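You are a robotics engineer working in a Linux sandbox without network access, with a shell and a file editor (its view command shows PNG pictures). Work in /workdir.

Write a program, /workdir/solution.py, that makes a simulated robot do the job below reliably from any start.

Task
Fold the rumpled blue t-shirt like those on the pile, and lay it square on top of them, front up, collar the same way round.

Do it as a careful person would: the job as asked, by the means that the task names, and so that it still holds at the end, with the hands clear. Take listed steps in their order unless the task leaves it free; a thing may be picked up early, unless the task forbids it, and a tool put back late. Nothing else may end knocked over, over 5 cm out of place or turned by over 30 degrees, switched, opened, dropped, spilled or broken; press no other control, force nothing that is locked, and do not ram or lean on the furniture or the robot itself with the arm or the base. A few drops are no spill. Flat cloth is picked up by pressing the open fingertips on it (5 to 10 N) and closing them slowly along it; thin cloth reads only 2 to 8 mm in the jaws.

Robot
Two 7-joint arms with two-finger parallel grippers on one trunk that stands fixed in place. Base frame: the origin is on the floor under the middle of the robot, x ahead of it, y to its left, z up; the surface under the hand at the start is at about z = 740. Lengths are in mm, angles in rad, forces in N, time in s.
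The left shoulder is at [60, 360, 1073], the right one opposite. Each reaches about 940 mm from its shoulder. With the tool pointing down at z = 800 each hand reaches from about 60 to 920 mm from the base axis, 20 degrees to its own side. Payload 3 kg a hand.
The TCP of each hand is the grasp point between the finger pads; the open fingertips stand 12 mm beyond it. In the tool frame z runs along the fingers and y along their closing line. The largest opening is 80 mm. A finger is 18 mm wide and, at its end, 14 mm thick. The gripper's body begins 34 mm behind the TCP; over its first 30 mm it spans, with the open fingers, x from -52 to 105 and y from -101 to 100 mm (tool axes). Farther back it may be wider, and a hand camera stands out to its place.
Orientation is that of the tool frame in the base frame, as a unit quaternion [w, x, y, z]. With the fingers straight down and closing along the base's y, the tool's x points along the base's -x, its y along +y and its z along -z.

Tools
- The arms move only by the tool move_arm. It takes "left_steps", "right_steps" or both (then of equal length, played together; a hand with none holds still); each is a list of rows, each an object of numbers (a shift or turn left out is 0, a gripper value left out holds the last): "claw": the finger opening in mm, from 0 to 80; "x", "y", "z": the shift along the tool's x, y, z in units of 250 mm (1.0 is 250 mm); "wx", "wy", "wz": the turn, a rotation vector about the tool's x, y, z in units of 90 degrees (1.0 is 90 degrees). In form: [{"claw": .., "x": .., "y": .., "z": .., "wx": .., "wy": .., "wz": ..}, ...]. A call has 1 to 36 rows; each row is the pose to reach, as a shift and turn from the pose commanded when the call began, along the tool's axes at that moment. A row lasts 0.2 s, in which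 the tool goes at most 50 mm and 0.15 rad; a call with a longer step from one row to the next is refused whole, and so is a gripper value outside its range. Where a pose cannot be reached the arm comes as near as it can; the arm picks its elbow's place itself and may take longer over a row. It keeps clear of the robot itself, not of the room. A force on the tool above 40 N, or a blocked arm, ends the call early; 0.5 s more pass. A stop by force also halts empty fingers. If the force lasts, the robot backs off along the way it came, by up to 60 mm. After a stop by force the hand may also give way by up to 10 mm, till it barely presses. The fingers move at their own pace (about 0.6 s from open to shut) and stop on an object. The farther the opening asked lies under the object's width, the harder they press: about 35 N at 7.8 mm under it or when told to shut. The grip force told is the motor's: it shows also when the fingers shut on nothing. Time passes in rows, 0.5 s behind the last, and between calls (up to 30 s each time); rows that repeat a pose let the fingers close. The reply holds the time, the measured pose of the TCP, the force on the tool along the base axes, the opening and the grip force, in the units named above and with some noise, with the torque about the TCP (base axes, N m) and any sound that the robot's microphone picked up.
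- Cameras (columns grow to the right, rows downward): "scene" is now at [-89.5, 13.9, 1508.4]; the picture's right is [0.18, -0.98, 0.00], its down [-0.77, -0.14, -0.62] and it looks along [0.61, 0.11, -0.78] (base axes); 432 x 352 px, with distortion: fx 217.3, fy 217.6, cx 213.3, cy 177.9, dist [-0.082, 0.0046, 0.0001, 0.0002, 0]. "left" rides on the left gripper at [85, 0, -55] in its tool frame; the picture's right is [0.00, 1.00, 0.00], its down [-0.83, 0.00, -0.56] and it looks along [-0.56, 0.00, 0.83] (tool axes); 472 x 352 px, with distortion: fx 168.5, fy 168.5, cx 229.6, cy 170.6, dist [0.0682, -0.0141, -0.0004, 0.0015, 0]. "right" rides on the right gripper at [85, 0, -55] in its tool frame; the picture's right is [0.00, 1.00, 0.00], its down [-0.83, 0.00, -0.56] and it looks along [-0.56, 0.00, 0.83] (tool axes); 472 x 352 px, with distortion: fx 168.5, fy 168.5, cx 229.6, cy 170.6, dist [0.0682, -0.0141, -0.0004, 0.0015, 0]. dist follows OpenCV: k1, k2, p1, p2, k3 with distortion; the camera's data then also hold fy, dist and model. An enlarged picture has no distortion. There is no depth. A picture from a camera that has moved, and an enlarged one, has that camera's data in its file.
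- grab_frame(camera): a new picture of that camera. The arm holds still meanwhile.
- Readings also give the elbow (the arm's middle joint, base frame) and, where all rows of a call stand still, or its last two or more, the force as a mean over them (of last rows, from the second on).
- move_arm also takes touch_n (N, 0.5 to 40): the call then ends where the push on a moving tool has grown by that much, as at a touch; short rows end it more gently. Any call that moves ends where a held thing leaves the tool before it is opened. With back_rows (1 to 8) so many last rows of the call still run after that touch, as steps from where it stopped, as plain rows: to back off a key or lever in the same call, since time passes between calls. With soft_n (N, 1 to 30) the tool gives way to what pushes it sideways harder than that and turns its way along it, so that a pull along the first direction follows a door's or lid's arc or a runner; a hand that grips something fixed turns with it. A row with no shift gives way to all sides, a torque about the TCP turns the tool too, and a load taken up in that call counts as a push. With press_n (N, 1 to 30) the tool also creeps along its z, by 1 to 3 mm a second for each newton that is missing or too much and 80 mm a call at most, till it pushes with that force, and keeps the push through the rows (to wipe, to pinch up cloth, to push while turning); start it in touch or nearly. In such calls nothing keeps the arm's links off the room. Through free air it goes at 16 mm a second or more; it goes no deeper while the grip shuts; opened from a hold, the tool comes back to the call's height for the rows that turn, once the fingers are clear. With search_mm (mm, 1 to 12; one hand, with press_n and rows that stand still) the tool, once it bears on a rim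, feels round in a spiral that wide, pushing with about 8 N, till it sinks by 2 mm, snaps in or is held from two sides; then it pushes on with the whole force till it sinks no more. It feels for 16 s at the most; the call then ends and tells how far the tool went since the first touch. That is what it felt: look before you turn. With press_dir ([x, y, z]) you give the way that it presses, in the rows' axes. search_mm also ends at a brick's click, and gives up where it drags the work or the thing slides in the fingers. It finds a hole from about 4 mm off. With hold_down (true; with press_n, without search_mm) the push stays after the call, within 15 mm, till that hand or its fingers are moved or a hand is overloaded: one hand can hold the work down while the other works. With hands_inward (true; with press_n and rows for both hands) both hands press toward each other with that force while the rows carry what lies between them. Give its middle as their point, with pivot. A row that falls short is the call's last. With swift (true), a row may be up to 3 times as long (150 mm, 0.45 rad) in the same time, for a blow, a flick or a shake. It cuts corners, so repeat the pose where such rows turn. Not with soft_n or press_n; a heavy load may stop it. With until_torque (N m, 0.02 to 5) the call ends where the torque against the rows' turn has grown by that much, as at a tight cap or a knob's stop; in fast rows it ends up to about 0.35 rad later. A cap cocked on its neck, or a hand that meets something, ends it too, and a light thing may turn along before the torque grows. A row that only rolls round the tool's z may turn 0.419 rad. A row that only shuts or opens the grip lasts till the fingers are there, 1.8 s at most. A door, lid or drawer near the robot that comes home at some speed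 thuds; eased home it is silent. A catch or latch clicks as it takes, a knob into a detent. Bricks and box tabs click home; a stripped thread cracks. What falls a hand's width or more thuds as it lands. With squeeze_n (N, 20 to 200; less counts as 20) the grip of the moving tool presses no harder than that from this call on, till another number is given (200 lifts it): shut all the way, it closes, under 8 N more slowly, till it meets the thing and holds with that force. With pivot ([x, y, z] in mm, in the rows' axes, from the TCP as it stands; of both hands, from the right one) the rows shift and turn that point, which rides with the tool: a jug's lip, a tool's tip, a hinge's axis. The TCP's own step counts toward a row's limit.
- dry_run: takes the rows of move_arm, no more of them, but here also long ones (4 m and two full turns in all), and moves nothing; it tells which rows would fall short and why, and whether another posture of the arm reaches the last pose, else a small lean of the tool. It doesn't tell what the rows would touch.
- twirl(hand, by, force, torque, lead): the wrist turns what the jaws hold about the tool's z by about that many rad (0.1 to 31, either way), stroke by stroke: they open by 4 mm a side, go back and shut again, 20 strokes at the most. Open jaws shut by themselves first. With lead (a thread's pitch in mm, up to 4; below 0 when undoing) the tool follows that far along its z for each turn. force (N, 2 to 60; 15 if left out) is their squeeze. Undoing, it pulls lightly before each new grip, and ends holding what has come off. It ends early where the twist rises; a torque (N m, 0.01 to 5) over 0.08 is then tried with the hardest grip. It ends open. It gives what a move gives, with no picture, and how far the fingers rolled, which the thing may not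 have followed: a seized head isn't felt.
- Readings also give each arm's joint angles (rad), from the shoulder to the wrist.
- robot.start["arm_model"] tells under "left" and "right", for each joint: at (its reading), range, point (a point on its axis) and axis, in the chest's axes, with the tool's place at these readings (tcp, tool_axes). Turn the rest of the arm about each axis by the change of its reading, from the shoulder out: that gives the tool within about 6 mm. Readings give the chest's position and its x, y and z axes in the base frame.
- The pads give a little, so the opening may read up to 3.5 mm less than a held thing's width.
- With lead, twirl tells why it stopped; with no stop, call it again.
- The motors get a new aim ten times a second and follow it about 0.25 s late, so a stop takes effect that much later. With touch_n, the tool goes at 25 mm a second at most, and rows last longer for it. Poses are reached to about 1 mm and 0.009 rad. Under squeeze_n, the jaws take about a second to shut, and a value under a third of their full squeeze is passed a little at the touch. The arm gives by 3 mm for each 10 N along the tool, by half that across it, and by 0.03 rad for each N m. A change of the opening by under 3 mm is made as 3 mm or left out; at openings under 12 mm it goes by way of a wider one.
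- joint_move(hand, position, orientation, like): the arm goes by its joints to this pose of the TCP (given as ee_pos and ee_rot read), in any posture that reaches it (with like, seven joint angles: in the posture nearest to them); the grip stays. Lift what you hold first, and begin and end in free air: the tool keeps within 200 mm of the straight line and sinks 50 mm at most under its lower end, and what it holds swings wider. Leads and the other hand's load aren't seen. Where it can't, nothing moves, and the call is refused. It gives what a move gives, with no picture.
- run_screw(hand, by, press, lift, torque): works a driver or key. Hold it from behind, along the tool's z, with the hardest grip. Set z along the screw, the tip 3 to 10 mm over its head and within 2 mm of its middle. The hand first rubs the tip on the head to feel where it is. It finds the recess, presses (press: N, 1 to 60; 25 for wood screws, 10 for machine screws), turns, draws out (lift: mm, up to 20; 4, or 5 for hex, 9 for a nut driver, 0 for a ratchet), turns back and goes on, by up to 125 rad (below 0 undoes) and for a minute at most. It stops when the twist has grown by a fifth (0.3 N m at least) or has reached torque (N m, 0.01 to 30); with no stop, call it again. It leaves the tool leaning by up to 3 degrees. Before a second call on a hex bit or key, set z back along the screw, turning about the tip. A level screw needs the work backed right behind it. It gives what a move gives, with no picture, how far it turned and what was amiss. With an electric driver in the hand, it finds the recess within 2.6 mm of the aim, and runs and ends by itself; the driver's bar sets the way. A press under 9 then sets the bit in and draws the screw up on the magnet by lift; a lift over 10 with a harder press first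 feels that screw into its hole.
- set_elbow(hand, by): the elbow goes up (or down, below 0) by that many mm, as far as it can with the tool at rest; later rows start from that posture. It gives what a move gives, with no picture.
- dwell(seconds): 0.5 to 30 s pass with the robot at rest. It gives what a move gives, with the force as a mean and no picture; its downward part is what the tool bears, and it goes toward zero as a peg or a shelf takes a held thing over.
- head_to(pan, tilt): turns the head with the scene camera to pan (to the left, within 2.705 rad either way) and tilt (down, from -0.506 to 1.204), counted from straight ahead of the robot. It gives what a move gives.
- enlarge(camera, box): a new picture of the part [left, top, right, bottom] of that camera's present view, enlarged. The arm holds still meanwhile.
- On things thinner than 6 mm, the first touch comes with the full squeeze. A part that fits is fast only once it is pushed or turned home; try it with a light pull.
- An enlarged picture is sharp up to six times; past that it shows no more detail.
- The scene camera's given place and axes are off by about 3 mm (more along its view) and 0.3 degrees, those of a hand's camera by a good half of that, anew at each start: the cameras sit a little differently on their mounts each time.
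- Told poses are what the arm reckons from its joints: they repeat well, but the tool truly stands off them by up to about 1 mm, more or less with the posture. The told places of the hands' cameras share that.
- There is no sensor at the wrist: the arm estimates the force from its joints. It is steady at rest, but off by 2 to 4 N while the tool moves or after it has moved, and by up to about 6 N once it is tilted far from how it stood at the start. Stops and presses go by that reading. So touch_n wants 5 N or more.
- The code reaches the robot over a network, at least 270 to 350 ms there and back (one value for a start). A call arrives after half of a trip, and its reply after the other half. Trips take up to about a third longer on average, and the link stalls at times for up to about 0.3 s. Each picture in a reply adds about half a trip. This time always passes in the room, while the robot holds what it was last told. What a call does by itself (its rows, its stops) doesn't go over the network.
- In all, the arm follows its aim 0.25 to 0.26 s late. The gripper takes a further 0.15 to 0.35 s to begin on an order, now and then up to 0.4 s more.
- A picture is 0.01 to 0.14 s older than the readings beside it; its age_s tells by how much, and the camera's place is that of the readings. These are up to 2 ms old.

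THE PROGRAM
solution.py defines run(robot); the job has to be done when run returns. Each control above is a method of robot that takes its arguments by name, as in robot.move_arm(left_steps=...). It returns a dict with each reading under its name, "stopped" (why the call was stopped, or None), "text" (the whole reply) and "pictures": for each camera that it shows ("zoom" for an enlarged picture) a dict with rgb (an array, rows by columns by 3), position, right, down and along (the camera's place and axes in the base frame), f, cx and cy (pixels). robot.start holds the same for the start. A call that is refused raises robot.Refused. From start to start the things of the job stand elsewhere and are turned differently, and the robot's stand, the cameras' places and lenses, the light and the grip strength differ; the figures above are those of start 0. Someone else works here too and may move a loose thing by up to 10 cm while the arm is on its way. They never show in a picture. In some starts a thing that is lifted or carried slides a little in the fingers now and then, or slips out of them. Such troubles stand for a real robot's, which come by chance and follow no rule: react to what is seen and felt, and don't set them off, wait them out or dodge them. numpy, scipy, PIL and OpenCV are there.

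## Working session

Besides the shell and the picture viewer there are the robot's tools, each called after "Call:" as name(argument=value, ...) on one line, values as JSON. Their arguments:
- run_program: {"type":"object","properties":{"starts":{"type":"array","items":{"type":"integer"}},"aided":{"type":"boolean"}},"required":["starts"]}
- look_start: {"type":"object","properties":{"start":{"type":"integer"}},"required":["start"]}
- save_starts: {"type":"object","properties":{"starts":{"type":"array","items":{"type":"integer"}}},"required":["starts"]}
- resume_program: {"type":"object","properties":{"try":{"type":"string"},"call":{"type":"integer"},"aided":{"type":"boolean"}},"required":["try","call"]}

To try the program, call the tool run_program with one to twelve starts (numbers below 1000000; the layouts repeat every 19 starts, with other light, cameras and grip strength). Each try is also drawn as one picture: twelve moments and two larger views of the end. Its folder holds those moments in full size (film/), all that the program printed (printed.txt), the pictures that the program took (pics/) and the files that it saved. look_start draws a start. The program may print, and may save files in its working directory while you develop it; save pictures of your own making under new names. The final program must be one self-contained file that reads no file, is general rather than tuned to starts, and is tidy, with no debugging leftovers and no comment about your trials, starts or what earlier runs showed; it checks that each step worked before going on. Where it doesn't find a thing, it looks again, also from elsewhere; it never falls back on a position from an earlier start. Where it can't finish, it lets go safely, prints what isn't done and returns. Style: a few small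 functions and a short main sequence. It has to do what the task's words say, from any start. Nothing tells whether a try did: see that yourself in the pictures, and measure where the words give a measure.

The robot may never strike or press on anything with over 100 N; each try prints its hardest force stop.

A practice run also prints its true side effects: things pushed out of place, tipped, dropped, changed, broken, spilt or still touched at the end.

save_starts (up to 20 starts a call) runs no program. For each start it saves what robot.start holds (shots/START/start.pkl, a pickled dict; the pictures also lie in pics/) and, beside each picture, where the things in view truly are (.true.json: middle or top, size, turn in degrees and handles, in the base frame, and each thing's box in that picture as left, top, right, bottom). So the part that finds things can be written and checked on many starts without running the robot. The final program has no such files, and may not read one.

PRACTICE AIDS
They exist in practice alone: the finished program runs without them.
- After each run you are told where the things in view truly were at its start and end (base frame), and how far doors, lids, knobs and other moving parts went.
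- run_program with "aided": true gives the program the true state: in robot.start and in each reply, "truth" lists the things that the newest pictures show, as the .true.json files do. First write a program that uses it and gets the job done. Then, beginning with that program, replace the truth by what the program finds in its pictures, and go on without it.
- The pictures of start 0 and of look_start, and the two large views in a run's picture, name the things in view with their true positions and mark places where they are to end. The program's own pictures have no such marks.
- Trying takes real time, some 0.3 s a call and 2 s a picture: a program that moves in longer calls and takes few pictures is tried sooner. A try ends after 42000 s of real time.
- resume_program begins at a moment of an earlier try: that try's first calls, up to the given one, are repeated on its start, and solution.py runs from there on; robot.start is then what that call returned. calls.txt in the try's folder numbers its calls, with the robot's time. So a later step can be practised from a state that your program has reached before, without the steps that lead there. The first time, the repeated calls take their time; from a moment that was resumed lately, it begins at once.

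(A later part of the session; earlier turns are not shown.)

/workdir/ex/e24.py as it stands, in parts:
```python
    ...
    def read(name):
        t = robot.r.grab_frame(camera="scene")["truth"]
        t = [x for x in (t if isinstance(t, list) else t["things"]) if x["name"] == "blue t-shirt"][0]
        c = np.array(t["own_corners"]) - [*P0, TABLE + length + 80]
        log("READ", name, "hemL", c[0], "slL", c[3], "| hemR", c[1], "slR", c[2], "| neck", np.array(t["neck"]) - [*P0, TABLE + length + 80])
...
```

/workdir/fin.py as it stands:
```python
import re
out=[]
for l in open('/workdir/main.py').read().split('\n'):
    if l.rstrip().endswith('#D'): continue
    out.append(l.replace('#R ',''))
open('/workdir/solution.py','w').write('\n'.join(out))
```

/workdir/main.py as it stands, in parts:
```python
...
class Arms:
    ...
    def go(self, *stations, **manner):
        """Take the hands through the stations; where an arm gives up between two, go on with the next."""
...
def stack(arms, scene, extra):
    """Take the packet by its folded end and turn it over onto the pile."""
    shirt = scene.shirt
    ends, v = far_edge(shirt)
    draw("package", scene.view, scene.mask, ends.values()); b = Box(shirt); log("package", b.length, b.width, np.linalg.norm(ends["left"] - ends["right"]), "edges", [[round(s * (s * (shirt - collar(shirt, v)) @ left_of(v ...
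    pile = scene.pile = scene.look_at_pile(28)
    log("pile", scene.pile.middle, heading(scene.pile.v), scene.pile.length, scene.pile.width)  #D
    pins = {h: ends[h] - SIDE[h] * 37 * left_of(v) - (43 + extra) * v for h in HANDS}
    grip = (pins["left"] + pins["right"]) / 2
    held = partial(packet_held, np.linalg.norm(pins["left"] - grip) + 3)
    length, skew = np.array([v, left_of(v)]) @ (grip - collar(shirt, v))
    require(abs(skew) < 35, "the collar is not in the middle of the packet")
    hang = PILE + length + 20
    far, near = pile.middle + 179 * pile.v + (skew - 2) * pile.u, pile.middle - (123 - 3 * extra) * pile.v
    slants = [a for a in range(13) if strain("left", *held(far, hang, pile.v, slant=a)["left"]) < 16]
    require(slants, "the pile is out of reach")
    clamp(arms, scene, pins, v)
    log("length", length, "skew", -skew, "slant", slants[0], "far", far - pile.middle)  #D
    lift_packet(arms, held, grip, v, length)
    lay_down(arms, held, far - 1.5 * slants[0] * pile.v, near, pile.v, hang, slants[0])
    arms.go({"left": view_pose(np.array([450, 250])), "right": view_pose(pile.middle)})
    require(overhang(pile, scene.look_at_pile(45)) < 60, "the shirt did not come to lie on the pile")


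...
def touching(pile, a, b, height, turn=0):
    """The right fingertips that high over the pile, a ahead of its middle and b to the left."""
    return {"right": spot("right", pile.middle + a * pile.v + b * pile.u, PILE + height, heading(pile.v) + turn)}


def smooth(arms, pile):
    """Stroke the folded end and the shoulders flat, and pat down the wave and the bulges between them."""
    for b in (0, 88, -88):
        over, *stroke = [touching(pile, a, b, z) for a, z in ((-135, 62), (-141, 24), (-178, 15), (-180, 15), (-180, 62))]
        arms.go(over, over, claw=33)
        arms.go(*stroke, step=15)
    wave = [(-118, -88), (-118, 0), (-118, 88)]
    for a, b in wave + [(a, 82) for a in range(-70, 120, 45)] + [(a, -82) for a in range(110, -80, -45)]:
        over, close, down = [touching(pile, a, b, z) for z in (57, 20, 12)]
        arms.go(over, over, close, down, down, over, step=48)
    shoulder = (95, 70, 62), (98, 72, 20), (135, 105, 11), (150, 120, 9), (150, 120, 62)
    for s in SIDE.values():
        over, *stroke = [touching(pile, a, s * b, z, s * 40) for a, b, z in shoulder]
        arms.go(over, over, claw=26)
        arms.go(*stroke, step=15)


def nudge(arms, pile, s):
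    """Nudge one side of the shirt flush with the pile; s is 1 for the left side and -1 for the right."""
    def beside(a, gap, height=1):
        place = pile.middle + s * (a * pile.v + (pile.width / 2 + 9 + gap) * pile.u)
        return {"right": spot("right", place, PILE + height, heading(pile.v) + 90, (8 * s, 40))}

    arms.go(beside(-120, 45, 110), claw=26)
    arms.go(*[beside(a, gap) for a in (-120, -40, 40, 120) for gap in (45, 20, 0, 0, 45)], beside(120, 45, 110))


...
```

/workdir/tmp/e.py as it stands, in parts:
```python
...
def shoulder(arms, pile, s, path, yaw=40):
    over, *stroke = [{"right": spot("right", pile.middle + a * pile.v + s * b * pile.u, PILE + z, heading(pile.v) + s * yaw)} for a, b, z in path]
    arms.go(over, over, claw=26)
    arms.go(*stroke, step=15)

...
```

Call:
run_program(starts=[224,225,226,227,228,229,230,231,232,233,234,235])

```text
start 224: the program ran to its end; ended at 265 s after 107 calls; force stops 0; side effects: none; picture: runs/080_start224/film.png
truly, at the start (base frame, mm): blue t-shirt middle [610.0, 40.0, 751.0], its own corners (two of the hem, then the upper outer ends) [[360.0, 267.0, 742.0], [371.0, -174.0, 741.0], [752.0, -216.0, 763.0], [751.0, 274.0, 741.0]], the middle of its top edge [768.0, 28.0, 742.0], 56% lying open; folded blue t-shirt middle [524.0, -434.0, 769.0], turned -89.0 degrees; folded blue t-shirt middle [541.0, -429.0, 749.0], turned -91.0 degrees
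truly, at the end (base frame, mm): blue t-shirt middle [519.0, -440.0, 792.0], its own corners (two of the hem, then the upper outer ends) [[557.0, -408.0, 787.0], [604.0, -517.0, 784.0], [584.0, -463.0, 780.0], [550.0, -433.0, 780.0]], the middle of its top edge [714.0, -437.0, 771.0], 28% lying open; folded blue t-shirt middle [523.0, -434.0, 769.0], turned -89.0 degrees; folded blue t-shirt middle [541.0, -429.0, 749.0], turned -91.0 degrees
The shirt lies folded on the pile.

start 225: the program ran to its end; ended at 278 s after 107 calls; force stops 0; side effects: none; picture: runs/080_start225/film.png
truly, at the start (base frame, mm): blue t-shirt middle [563.0, 74.0, 751.0], its own corners (two of the hem, then the upper outer ends) [[299.0, 283.0, 742.0], [339.0, -156.0, 741.0], [722.0, -173.0, 763.0], [688.0, 316.0, 741.0]], the middle of its top edge [722.0, 72.0, 742.0], 56% lying open; folded blue t-shirt middle [474.0, -434.0, 769.0], turned -89.0 degrees; folded blue t-shirt middle [491.0, -429.0, 749.0], turned -91.0 degrees
truly, at the end (base frame, mm): blue t-shirt middle [462.0, -431.0, 792.0], its own corners (two of the hem, then the upper outer ends) [[534.0, -385.0, 781.0], [541.0, -499.0, 787.0], [494.0, -459.0, 780.0], [518.0, -426.0, 784.0]], the middle of its top edge [654.0, -440.0, 781.0], 28% lying open; folded blue t-shirt middle [474.0, -434.0, 769.0], turned -89.0 degrees; folded blue t-shirt middle [491.0, -429.0, 749.0], turned -91.0 degrees
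The shirt lies folded on the pile.

start 226: the program ran to its end; ended at 252 s after 107 calls; force stops 0; side effects: none; picture: runs/080_start226/film.png
truly, at the start (base frame, mm): blue t-shirt middle [561.0, -9.0, 751.0], its own corners (two of the hem, then the upper outer ends) [[301.0, 205.0, 742.0], [333.0, -235.0, 741.0], [716.0, -258.0, 762.0], [690.0, 232.0, 741.0]], the middle of its top edge [720.0, -12.0, 742.0], 55% lying open; folded blue t-shirt middle [474.0, -484.0, 769.0], turned -89.0 degrees; folded blue t-shirt middle [491.0, -479.0, 749.0], turned -91.0 degrees
truly, at the end (base frame, mm): blue t-shirt middle [456.0, -492.0, 792.0], its own corners (two of the hem, then the upper outer ends) [[523.0, -454.0, 781.0], [552.0, -553.0, 783.0], [507.0, -501.0, 780.0], [481.0, -491.0, 782.0]], the middle of its top edge [654.0, -490.0, 781.0], 29% lying open; folded blue t-shirt middle [474.0, -484.0, 769.0], turned -89.0 degrees; folded blue t-shirt middle [491.0, -479.0, 749.0], turned -91.0 degrees
The shirt lies folded on the pile.

start 227: the program ran to its end; ended at 258 s after 107 calls; force stops 0; side effects: none; picture: runs/080_start227/film.png
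truly, at the start (base frame, mm): blue t-shirt middle [552.0, 22.0, 751.0], its own corners (two of the hem, then the upper outer ends) [[305.0, 251.0, 742.0], [310.0, -190.0, 741.0], [691.0, -236.0, 763.0], [696.0, 254.0, 741.0]], the middle of its top edge [710.0, 8.0, 742.0], 56% lying open; folded blue t-shirt middle [474.0, -434.0, 769.0], turned -89.0 degrees; folded blue t-shirt middle [491.0, -429.0, 749.0], turned -91.0 degrees
truly, at the end (base frame, mm): blue t-shirt middle [464.0, -445.0, 792.0], its own corners (two of the hem, then the upper outer ends) [[504.0, -406.0, 793.0], [561.0, -518.0, 799.0], [524.0, -496.0, 784.0], [489.0, -412.0, 780.0]], the middle of its top edge [658.0, -444.0, 781.0], 28% lying open; folded blue t-shirt middle [474.0, -434.0, 769.0], turned -89.0 degrees; folded blue t-shirt middle [491.0, -429.0, 749.0], turned -91.0 degrees
The shirt lies folded on the pile.

start 228: the program ran to its end; ended at 260 s after 107 calls; force stops 0; side effects: none; picture: runs/080_start228/film.png
truly, at the start (base frame, mm): blue t-shirt middle [578.0, 75.0, 751.0], its own corners (two of the hem, then the upper outer ends) [[332.0, 305.0, 742.0], [336.0, -136.0, 741.0], [716.0, -184.0, 762.0], [722.0, 307.0, 741.0]], the middle of its top edge [736.0, 60.0, 742.0], 56% lying open; folded blue t-shirt middle [524.0, -384.0, 769.0], turned -89.0 degrees; folded blue t-shirt middle [541.0, -379.0, 749.0], turned -91.0 degrees
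truly, at the end (base frame, mm): blue t-shirt middle [516.0, -388.0, 792.0], its own corners (two of the hem, then the upper outer ends) [[590.0, -370.0, 782.0], [597.0, -450.0, 784.0], [569.0, -426.0, 780.0], [549.0, -314.0, 780.0]], the middle of its top edge [713.0, -389.0, 776.0], 27% lying open; folded blue t-shirt middle [524.0, -384.0, 769.0], turned -89.0 degrees; folded blue t-shirt middle [541.0, -379.0, 749.0], turned -91.0 degrees
The shirt lies folded on the pile.

start 229: the program ran to its end; ended at 258 s after 107 calls; force stops 0; side effects: none; picture: runs/080_start229/film.png
truly, at the start (base frame, mm): blue t-shirt middle [539.0, 136.0, 751.0], its own corners (two of the hem, then the upper outer ends) [[289.0, 362.0, 742.0], [300.0, -79.0, 741.0], [681.0, -120.0, 762.0], [679.0, 371.0, 741.0]], the middle of its top edge [697.0, 125.0, 742.0], 55% lying open; folded blue t-shirt middle [474.0, -334.0, 769.0], turned -89.0 degrees; folded blue t-shirt middle [491.0, -329.0, 749.0], turned -91.0 degrees
truly, at the end (base frame, mm): blue t-shirt middle [461.0, -331.0, 792.0], its own corners (two of the hem, then the upper outer ends) [[495.0, -268.0, 790.0], [557.0, -411.0, 796.0], [541.0, -353.0, 784.0], [520.0, -295.0, 789.0]], the middle of its top edge [650.0, -322.0, 781.0], 29% lying open; folded blue t-shirt middle [474.0, -334.0, 769.0], turned -89.0 degrees; folded blue t-shirt middle [491.0, -329.0, 749.0], turned -91.0 degrees
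The shirt lies folded on the pile.

start 230: the program ran to its end; ended at 270 s after 106 calls; force stops 0; side effects: none; picture: runs/080_start230/film.png
truly, at the start (base frame, mm): blue t-shirt middle [676.0, 109.0, 751.0], its own corners (two of the hem, then the upper outer ends) [[416.0, 324.0, 742.0], [448.0, -116.0, 741.0], [830.0, -140.0, 763.0], [806.0, 350.0, 741.0]], the middle of its top edge [835.0, 105.0, 742.0], 56% lying open; folded blue t-shirt middle [574.0, -384.0, 769.0], turned -89.0 degrees; folded blue t-shirt middle [591.0, -379.0, 749.0], turned -91.0 degrees
truly, at the end (base frame, mm): blue t-shirt middle [563.0, -389.0, 792.0], its own corners (two of the hem, then the upper outer ends) [[629.0, -334.0, 781.0], [664.0, -456.0, 794.0], [618.0, -434.0, 780.0], [602.0, -372.0, 780.0]], the middle of its top edge [757.0, -391.0, 781.0], 29% lying open; folded blue t-shirt middle [574.0, -384.0, 769.0], turned -89.0 degrees; folded blue t-shirt middle [591.0, -379.0, 749.0], turned -91.0 degrees
The shirt lies folded on the pile.

start 231: the program ran to its end; ended at 267 s after 108 calls; force stops 0; side effects: none; picture: runs/080_start231/film.png
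truly, at the start (base frame, mm): blue t-shirt middle [563.0, 4.0, 751.0], its own corners (two of the hem, then the upper outer ends) [[337.0, 253.0, 742.0], [305.0, -187.0, 741.0], [681.0, -265.0, 763.0], [726.0, 224.0, 741.0]], the middle of its top edge [720.0, -23.0, 742.0], 56% lying open; folded blue t-shirt middle [474.0, -484.0, 769.0], turned -89.0 degrees; folded blue t-shirt middle [491.0, -479.0, 749.0], turned -91.0 degrees
truly, at the end (base frame, mm): blue t-shirt middle [459.0, -482.0, 792.0], its own corners (two of the hem, then the upper outer ends) [[518.0, -430.0, 781.0], [557.0, -560.0, 789.0], [496.0, -529.0, 780.0], [502.0, -445.0, 780.0]], the middle of its top edge [650.0, -483.0, 781.0], 28% lying open; folded blue t-shirt middle [474.0, -484.0, 769.0], turned -89.0 degrees; folded blue t-shirt middle [491.0, -479.0, 749.0], turned -91.0 degrees
The shirt lies folded on the pile.

start 232: the program ran to its end; ended at 259 s after 107 calls; force stops 0; side effects: none; picture: runs/080_start232/film.png
truly, at the start (base frame, mm): blue t-shirt middle [568.0, 43.0, 751.0], its own corners (two of the hem, then the upper outer ends) [[292.0, 237.0, 742.0], [358.0, -200.0, 741.0], [741.0, -194.0, 763.0], [679.0, 293.0, 741.0]], the middle of its top edge [727.0, 51.0, 742.0], 56% lying open; folded blue t-shirt middle [474.0, -434.0, 769.0], turned -89.0 degrees; folded blue t-shirt middle [491.0, -429.0, 749.0], turned -91.0 degrees
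truly, at the end (base frame, mm): blue t-shirt middle [463.0, -443.0, 793.0], its own corners (two of the hem, then the upper outer ends) [[546.0, -413.0, 781.0], [554.0, -491.0, 788.0], [500.0, -499.0, 780.0], [508.0, -428.0, 780.0]], the middle of its top edge [654.0, -443.0, 781.0], 27% lying open; folded blue t-shirt middle [474.0, -434.0, 769.0], turned -89.0 degrees; folded blue t-shirt middle [491.0, -429.0, 749.0], turned -91.0 degrees
The shirt lies folded on the pile.

start 233: the program ran to its end; ended at 255 s after 107 calls; force stops 0; side effects: none; picture: runs/080_start233/film.png
truly, at the start (base frame, mm): blue t-shirt middle [536.0, 43.0, 751.0], its own corners (two of the hem, then the upper outer ends) [[287.0, 271.0, 742.0], [296.0, -171.0, 741.0], [677.0, -214.0, 763.0], [678.0, 277.0, 741.0]], the middle of its top edge [694.0, 31.0, 742.0], 56% lying open; folded blue t-shirt middle [474.0, -434.0, 769.0], turned -89.0 degrees; folded blue t-shirt middle [491.0, -429.0, 749.0], turned -91.0 degrees
truly, at the end (base frame, mm): blue t-shirt middle [478.0, -430.0, 792.0], its own corners (two of the hem, then the upper outer ends) [[533.0, -393.0, 781.0], [580.0, -510.0, 793.0], [531.0, -488.0, 780.0], [528.0, -420.0, 784.0]], the middle of its top edge [665.0, -429.0, 769.0], 27% lying open; folded blue t-shirt middle [474.0, -434.0, 769.0], turned -89.0 degrees; folded blue t-shirt middle [491.0, -429.0, 749.0], turned -91.0 degrees
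The shirt lies folded on the pile.

start 234: the program ran to its end; ended at 269 s after 107 calls; force stops 0; side effects: none; picture: runs/080_start234/film.png
truly, at the start (base frame, mm): blue t-shirt middle [554.0, 107.0, 751.0], its own corners (two of the hem, then the upper outer ends) [[278.0, 300.0, 742.0], [345.0, -136.0, 741.0], [728.0, -129.0, 763.0], [664.0, 357.0, 741.0]], the middle of its top edge [713.0, 116.0, 742.0], 56% lying open; folded blue t-shirt middle [474.0, -384.0, 769.0], turned -89.0 degrees; folded blue t-shirt middle [491.0, -379.0, 749.0], turned -91.0 degrees
truly, at the end (base frame, mm): blue t-shirt middle [461.0, -392.0, 793.0], its own corners (two of the hem, then the upper outer ends) [[532.0, -354.0, 791.0], [546.0, -437.0, 796.0], [508.0, -460.0, 780.0], [495.0, -357.0, 780.0]], the middle of its top edge [655.0, -385.0, 781.0], 27% lying open; folded blue t-shirt middle [474.0, -384.0, 769.0], turned -89.0 degrees; folded blue t-shirt middle [491.0, -379.0, 749.0], turned -91.0 degrees
The shirt lies folded on the pile.

start 235: the program ran to its end; ended at 270 s after 107 calls; force stops 0; side effects: none; picture: runs/080_start235/film.png
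truly, at the start (base frame, mm): blue t-shirt middle [564.0, 41.0, 751.0], its own corners (two of the hem, then the upper outer ends) [[298.0, 248.0, 742.0], [343.0, -191.0, 741.0], [725.0, -203.0, 762.0], [686.0, 286.0, 741.0]], the middle of its top edge [723.0, 42.0, 742.0], 55% lying open; folded blue t-shirt middle [474.0, -434.0, 769.0], turned -89.0 degrees; folded blue t-shirt middle [491.0, -429.0, 749.0], turned -91.0 degrees
truly, at the end (base frame, mm): blue t-shirt middle [455.0, -439.0, 792.0], its own corners (two of the hem, then the upper outer ends) [[502.0, -364.0, 785.0], [528.0, -512.0, 803.0], [515.0, -518.0, 780.0], [514.0, -414.0, 782.0]], the middle of its top edge [645.0, -435.0, 781.0], 29% lying open; folded blue t-shirt middle [474.0, -434.0, 769.0], turned -89.0 degrees; folded blue t-shirt middle [491.0, -429.0, 749.0], turned -91.0 degrees
The shirt lies folded on the pile.
```

```bash
cd /workdir && cat tmp/end47.py && python3 tmp/end47.py 080 tmp/out.png 224 225 226 227 228 229 && python3 tmp/end47.py 080 tmp/out2.png 230 231 232 233 234 235
```

```text
import sys, glob, json, numpy as np, cv2
import importlib.util
spec=importlib.util.spec_from_file_location('sol','/workdir/ex/final_047.py'); S=importlib.util.module_from_spec(spec); spec.loader.exec_module(S)
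from PIL import Image
run=sys.argv[1]; out=sys.argv[2]
starts=[int(a) for a in sys.argv[3:]]
PC={5:(474,-434),7:(474,-434),16:(474,-434),18:(474,-434),8:(474,-384),10:(574,-384),12:(474,-484),1:(474,-334),14:(474,-334),0:(524,-384),9:(474,-384),6:(474,-384),13:(524,-484),2:(574,-384),3:(474,-484),11:(474,-484),17:(474,-484),4:(474,-434),15:(524,-434)}
def load(p):
    j=json.load(open(p[:-4]+'.json'))
    d={k:(np.array(v) if isinstance(v,list) else v) for k,v in j.items()}
    d['rgb']=np.array(Image.open(p).convert('RGB'))
    return d
K=1.1
def rect(pic,c,h):
    a=np.arange(250,-250,-1/K); b=np.arange(200,-200,-1/K)
    A,B=np.meshgrid(a,b,indexing='ij')
    P=np.dstack([c[0]+A,c[1]+B,np.full(A.shape,740.+h)])
    u,v=S.project(pic,P)
    return cv2.remap(pic['rgb'],u.astype(np.float32),v.astype(np.float32),cv2.INTER_CUBIC)
tiles=[]
for s in starts:
    ps=sorted(glob.glob(f'/workdir/runs/{run}_start{s}/pics/*_right.png'))
    pic=load(ps[-1]); c=np.array(PC[s%19],float)
    im=rect(pic,c,45).copy()
    th=np.radians(1); v=np.array([np.cos(th),np.sin(th)]); u=S.left_of(v)
    for m,col in ((0,(255,255,0)),(15,(255,0,0))):
        pts=[i*(186+m)*v+j*(143+m)*u for i,j in ((1,1),(1,-1),(-1,-1),(-1,1))]
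        pts=np.array([[(200-p[1])*K,(250-p[0])*K] for p in pts]).round().astype(np.int32)
        for i in range(4):
            p,q=pts[i],pts[(i+1)%4]
            for t in np.linspace(0,1,40):
                cv2.circle(im,tuple(int(x) for x in p+(q-p)*t),1,col,-1)
    cv2.putText(im,str(s),(5,22),0,0.8,(255,255,255),2)
    tiles.append(im)
n=4
while len(tiles)%n: tiles.append(np.zeros_like(tiles[0]))
Image.fromarray(np.vstack([np.hstack(tiles[i:i+n]) for i in range(0,len(tiles),n)])).save(out)
```

View /workdir/tmp/out.png

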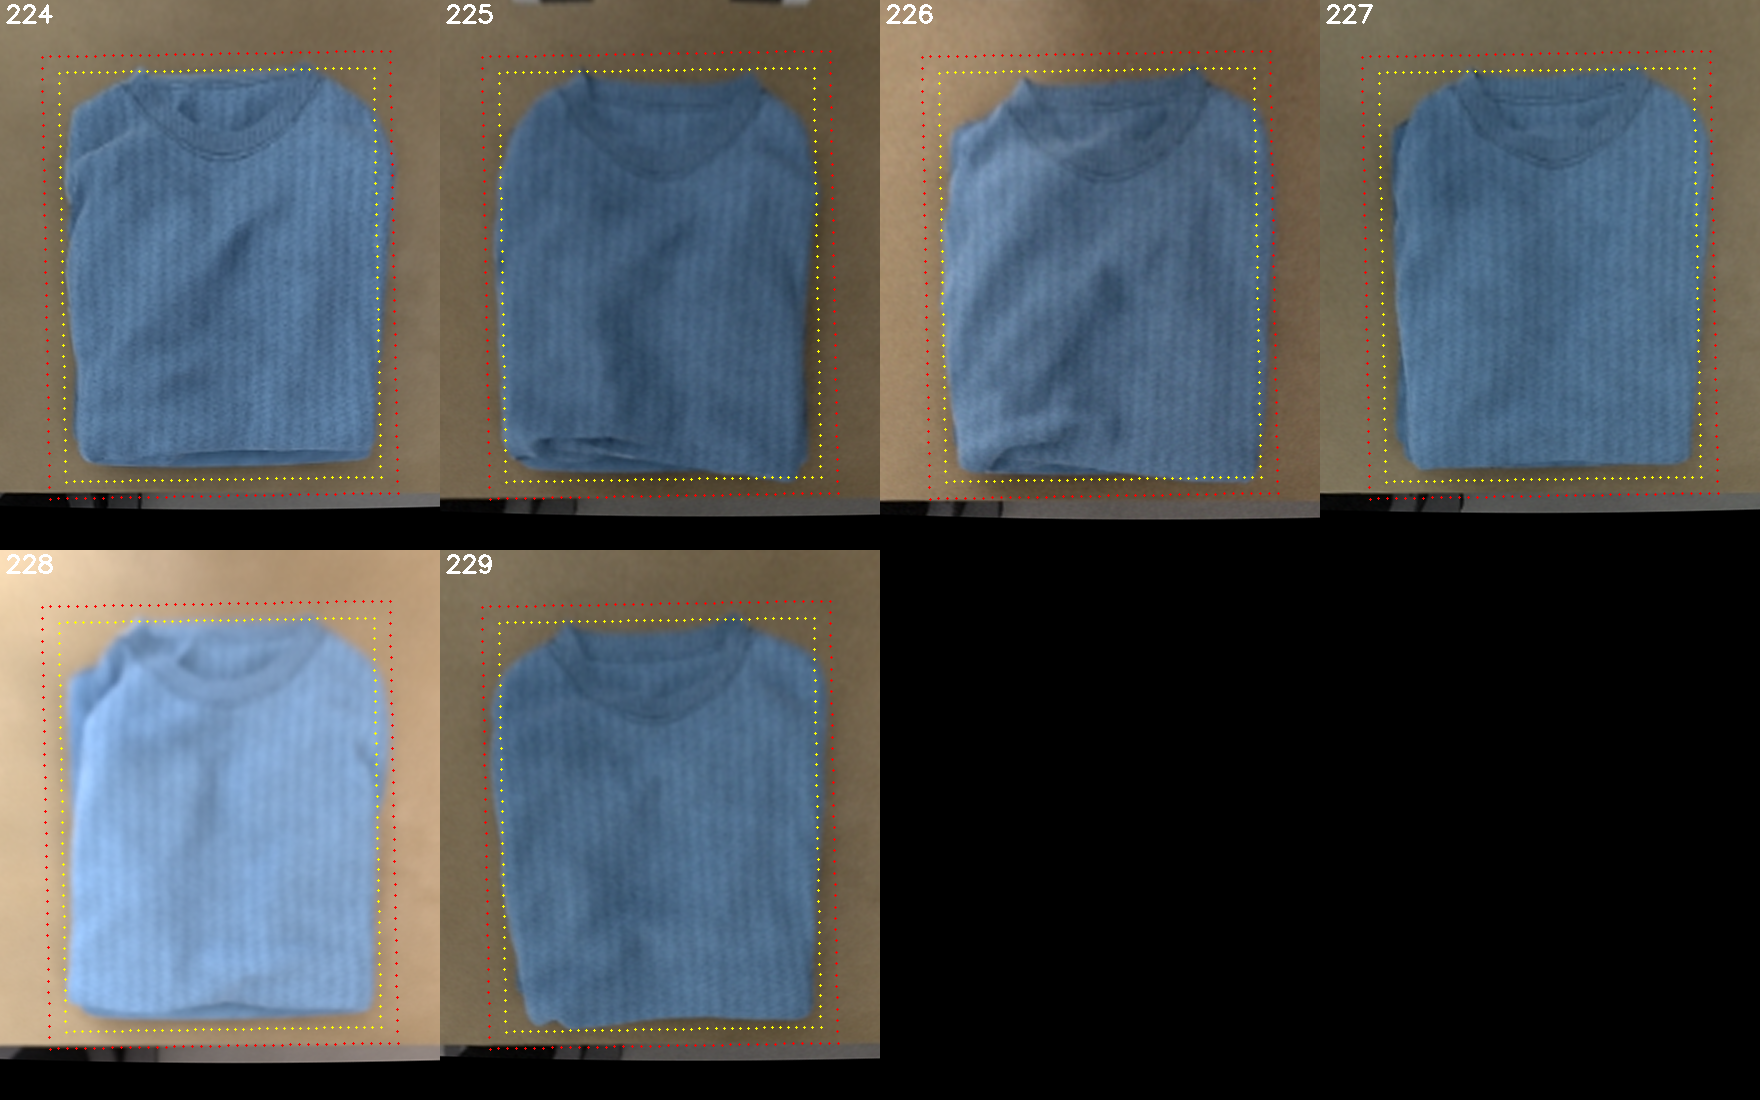

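View /workdir/tmp/out2.png

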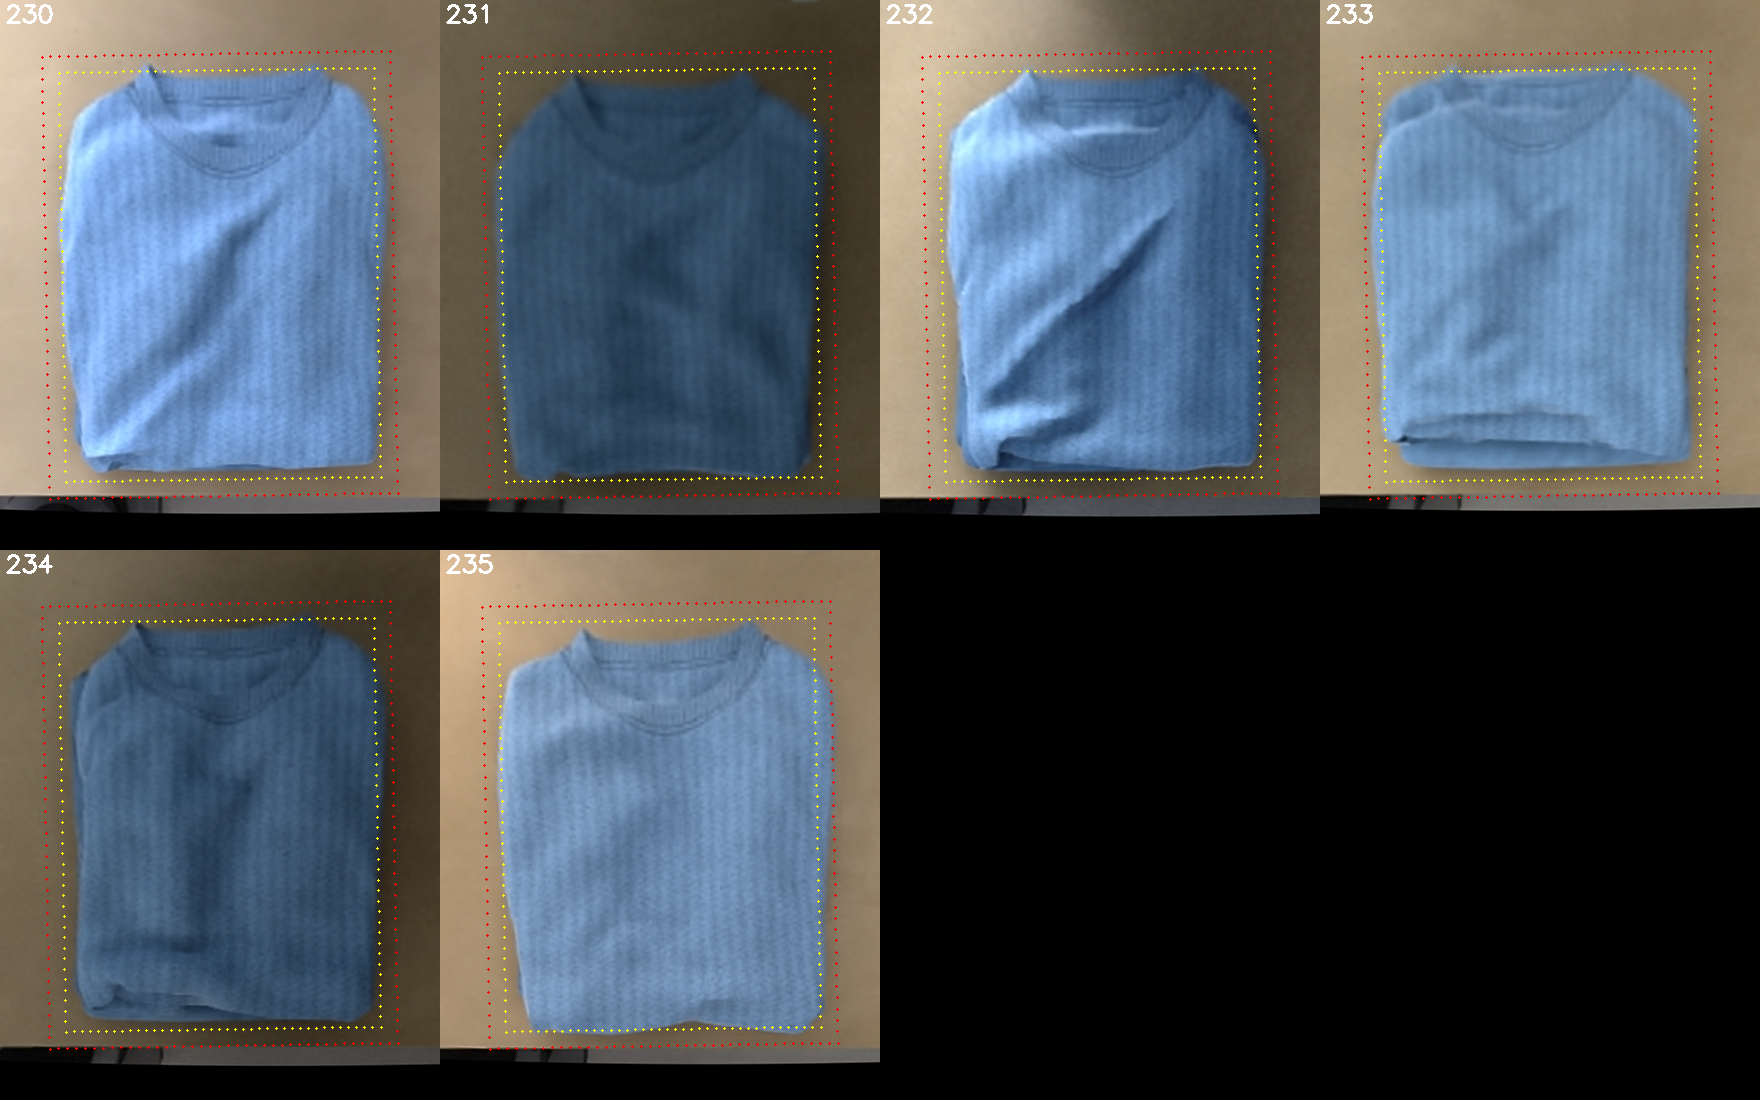

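```bash
cd /workdir && cat tmp/stages.py | head -50; python3 tmp/stages.py 080 tmp/out.png 230 232 233 226; ls -la --time-style=full-iso runs/080_start224/film.png runs/080_start235/film.png
```

```text
import sys, glob, json, numpy as np, cv2
sys.argv_=sys.argv; src=open('/workdir/tmp/end47.py').read().split('tiles=[]')[0]; exec(src.replace('final_047','final_063'))
K=0.8; rows=[]
for s in starts:
    d=f'/workdir/runs/{run}_start{s}/pics/'
    R=sorted(glob.glob(d+'*_right.png')); L=sorted(glob.glob(d+'*_left.png'))
    c=np.array(PC[s%19],float)
    # last survey = last pair with both cameras high
    hi=[p for p in L if json.load(open(p[:-4]+'.json'))['position'][2]>1150 and not p.endswith('000_left.png')][-1]
    hr=[p for p in R if p>hi][0]
    pl,pr=load(hi),load(hr); cy=(pl['position'][1]+pr['position'][1])/2
    views=[S.from_above(p,10) for p in (pl,pr)]
    mask=np.where(S.GRID[...,1]>cy,*[S.blue_and_wood(v)[0] for v in views])&(abs(S.GRID[...,1]-cy)<240)
    sh=S.patch_at(mask,np.array([pl['position'][0],cy])); ends,v=S.far_edge(sh); col=S.collar(sh,v); mid=(ends['left']+ends['right'])/2
    print(s,'skew',round((col-mid)@S.left_of(v),1),'len',round((mid-col)@v),'w',round(np.linalg.norm(ends['left']-ends['right'])),'v',round(S.heading(v),1))
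    m=(mid+col)/2; a,b=rect(pl,m,10),rect(pr,m,10); a[:,a.shape[1]//2:]=b[:,a.shape[1]//2:]
    t=[a]
    for p in R[-2:]:
        im=rect(load(p),c,45).copy(); cv2.rectangle(im,(int(57*K),int(64*K)),(int(343*K),int(436*K)),(255,255,0),1); t.append(im)
    cv2.putText(t[0],str(s),(5,22),0,0.8,(255,255,255),2); rows.append(np.hstack(t))
while len(rows)%2: rows.append(0*rows[0])
Image.fromarray(np.vstack([np.hstack(rows[i:i+2]) for i in range(0,len(rows),2)])).save(out)
230 skew 5.4 len 369 w 258 v -0.3
232 skew -2.6 len 369 w 254 v -1.4
233 skew 0.6 len 370 w 242 v 0.8
226 skew 4.2 len 375 w 263 v -1.6
-rw-r--r-- 1 agent agent 1058889 1970-01-01 00:00:00.000000000 +0000 runs/080_start224/film.png
-rw-r--r-- 1 agent agent 1094044 1970-01-01 00:00:00.000000000 +0000 runs/080_start235/film.png
```

View /workdir/tmp/out.png

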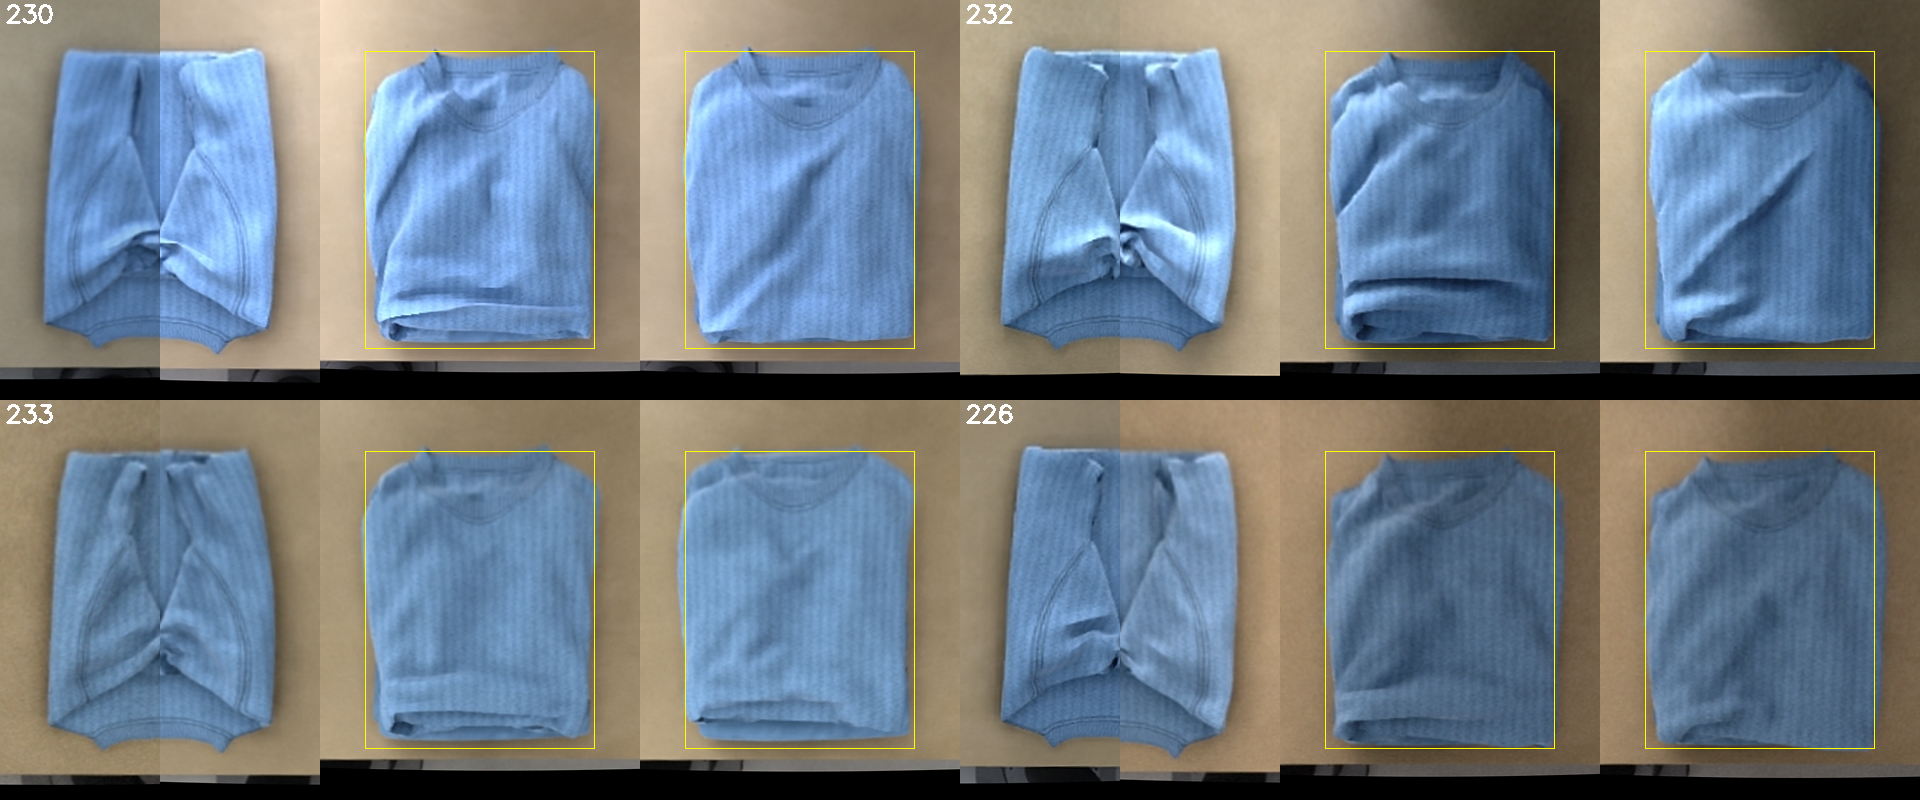

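```bash
cd /workdir && python3 tmp/stages.py 080 tmp/out.png 224 228 234 225 227 229 231 235
```

```text
224 skew 4.4 len 379 w 262 v 0.6
228 skew 1.0 len 377 w 264 v -1.0
234 skew 8.7 len 374 w 254 v -2.2
225 skew -6.0 len 370 w 254 v -4.3
227 skew 6.3 len 373 w 250 v 1.1
229 skew 8.0 len 373 w 248 v 0.3
231 skew 9.0 len 372 w 252 v 0.7
235 skew 5.7 len 374 w 262 v -0.5
```

View /workdir/tmp/out.png

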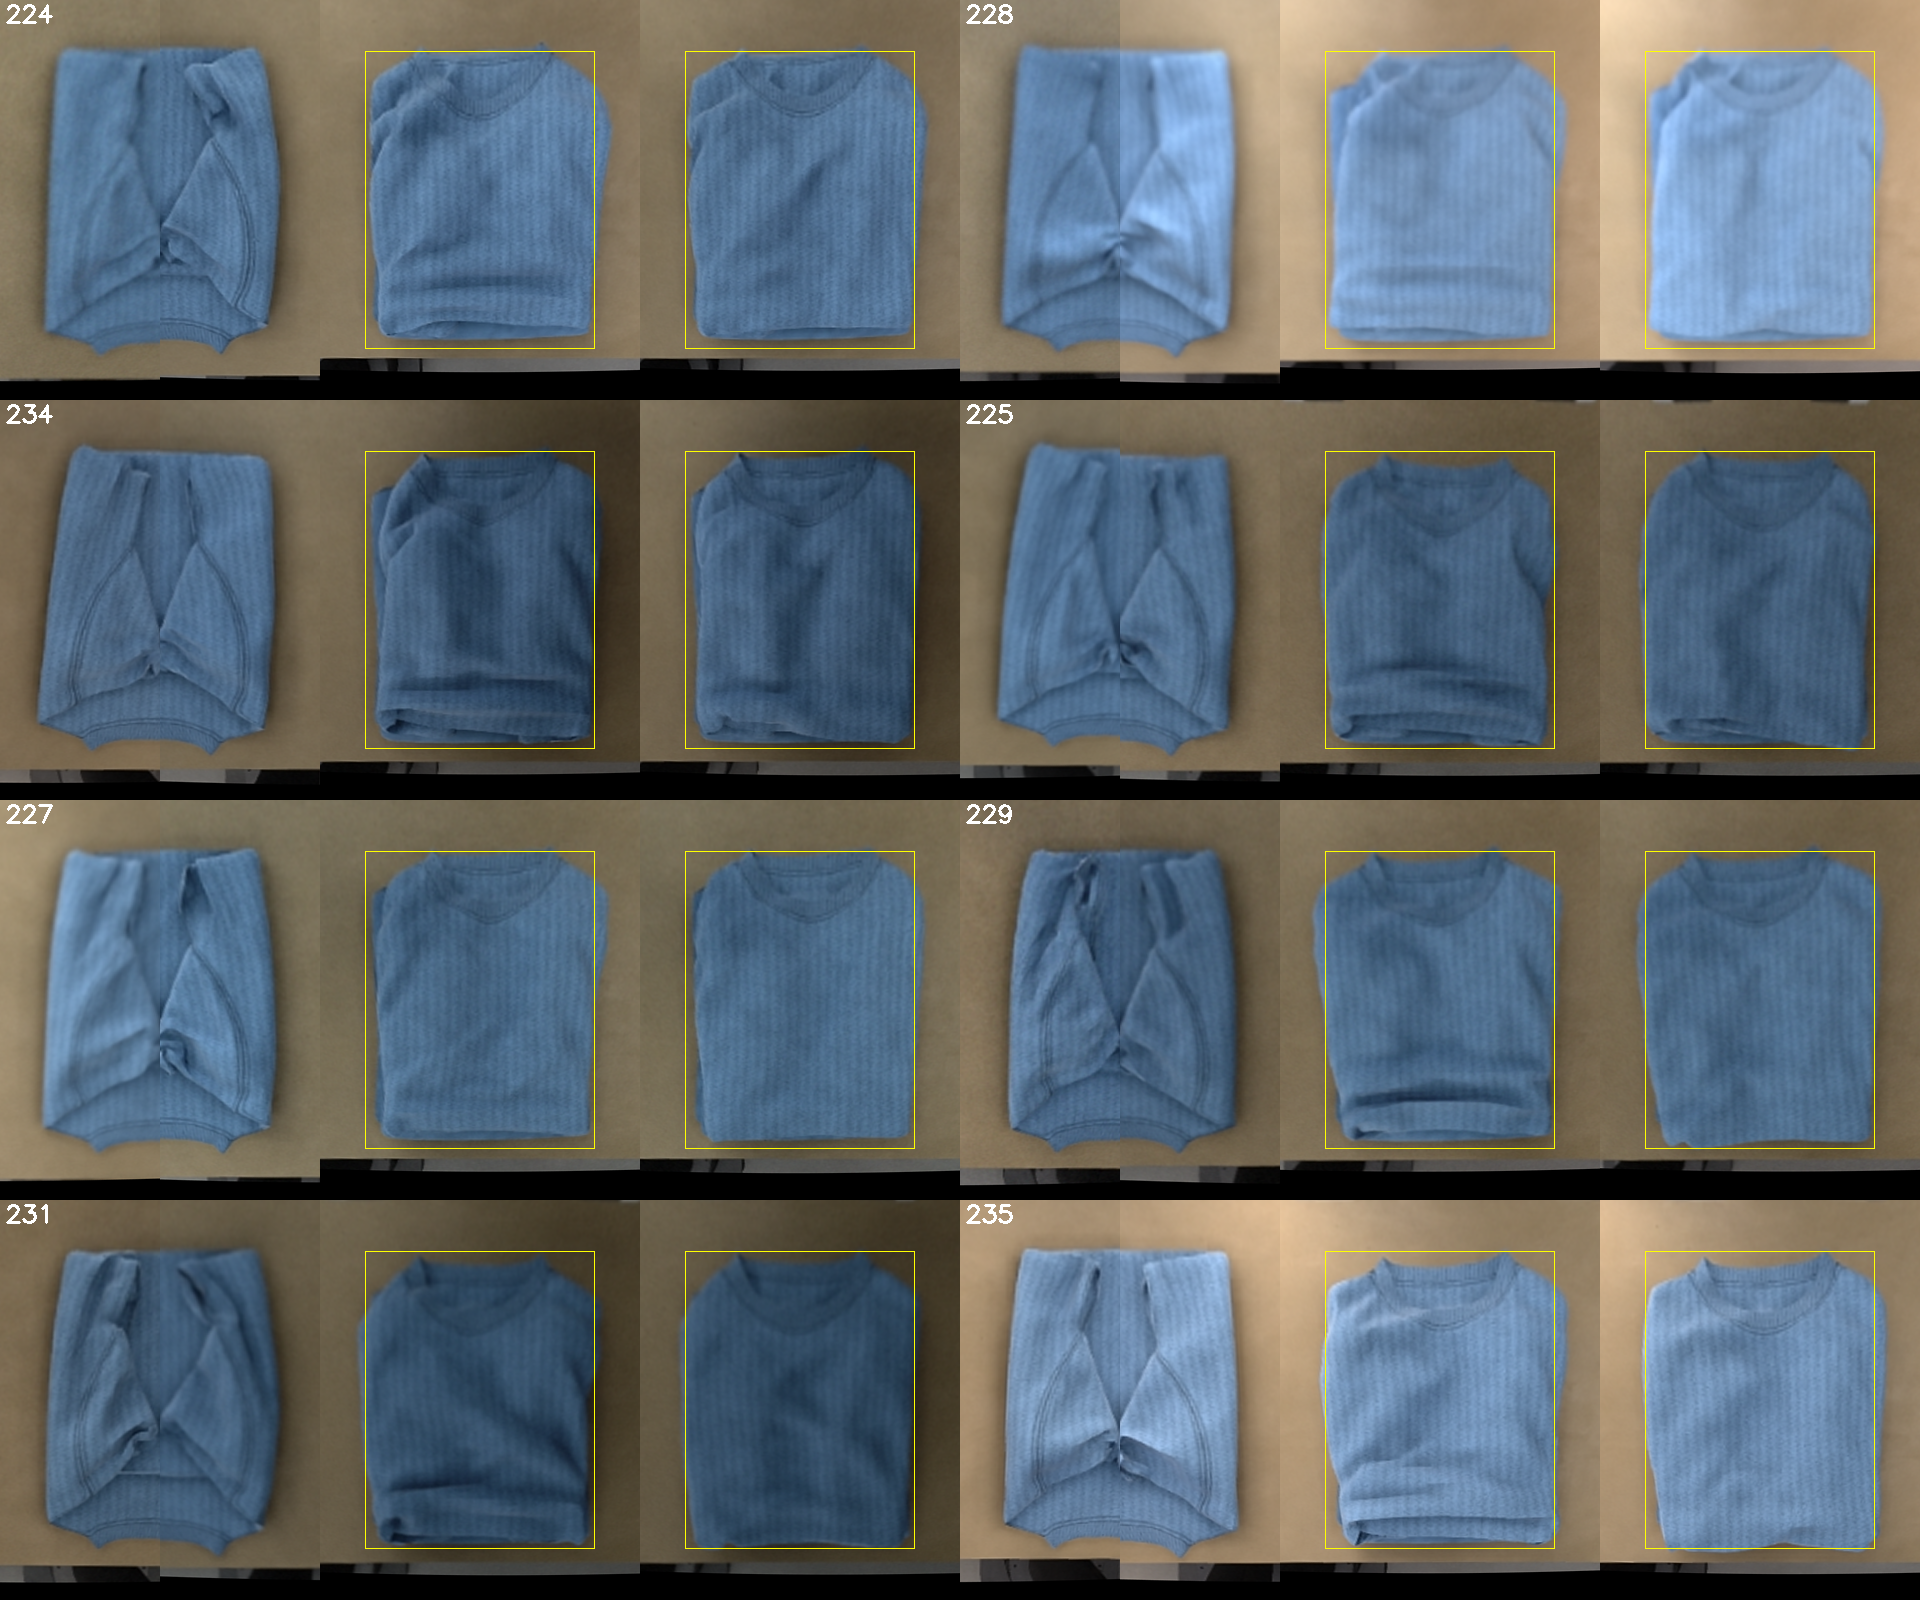

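```bash
cd /workdir && python3 - <<'E'
s=open('main.py').read()
s=s.replace("pile.middle + 179 * pile.v + (skew - 2) * pile.u","pile.middle + 178 * pile.v + (skew + 1) * pile.u").replace("(123 - 3 * extra)","(124 - 3 * extra)")
old=s[s.index("    shoulder = (95, 70, 62)"):s.index("def nudge(")]
new='''    shoulder = (95, 70, 62), (98, 72, 20), (135, 105, 11), (150, 120, 9), (150, 120, 62)
    over, *stroke = [touching(pile, *place, turn=40) for place in shoulder]
    arms.go(over, over, claw=26)
    arms.go(*stroke, step=15)


'''
s=s.replace(old,new)
s=s.replace('"""Stroke the folded end and the shoulders flat, and pat down the wave and the bulges between them."""','"""Stroke the folded end flat, pat down the wave behind it and the sleeves\' bulges, and ease out the left shoulder."""')
open('main.py','w').write(s)
E
python3 fin.py && python3 -m py_compile solution.py && grep -n "log(\|draw(\|snap(\|V\.\|#D\|#R" solution.py; diff solution.py ex/final_080.py; cp solution.py ex/final_081.py; cp main.py ex/main_081.py
```

```text
537c537
<     far, near = pile.middle + 178 * pile.v + (skew + 1) * pile.u, pile.middle - (124 - 3 * extra) * pile.v
---
>     far, near = pile.middle + 179 * pile.v + (skew - 2) * pile.u, pile.middle - (123 - 3 * extra) * pile.v
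559c559
<     """Stroke the folded end flat, pat down the wave behind it and the sleeves' bulges, and ease out the left shoulder."""
---
>     """Stroke the folded end and the shoulders flat, and pat down the wave and the bulges between them."""
569,571c569,572
<     over, *stroke = [touching(pile, *place, turn=40) for place in shoulder]
<     arms.go(over, over, claw=26)
<     arms.go(*stroke, step=15)
---
>     for s in SIDE.values():
>         over, *stroke = [touching(pile, a, s * b, z, s * 40) for a, b, z in shoulder]
>         arms.go(over, over, claw=26)
>         arms.go(*stroke, step=15)
```

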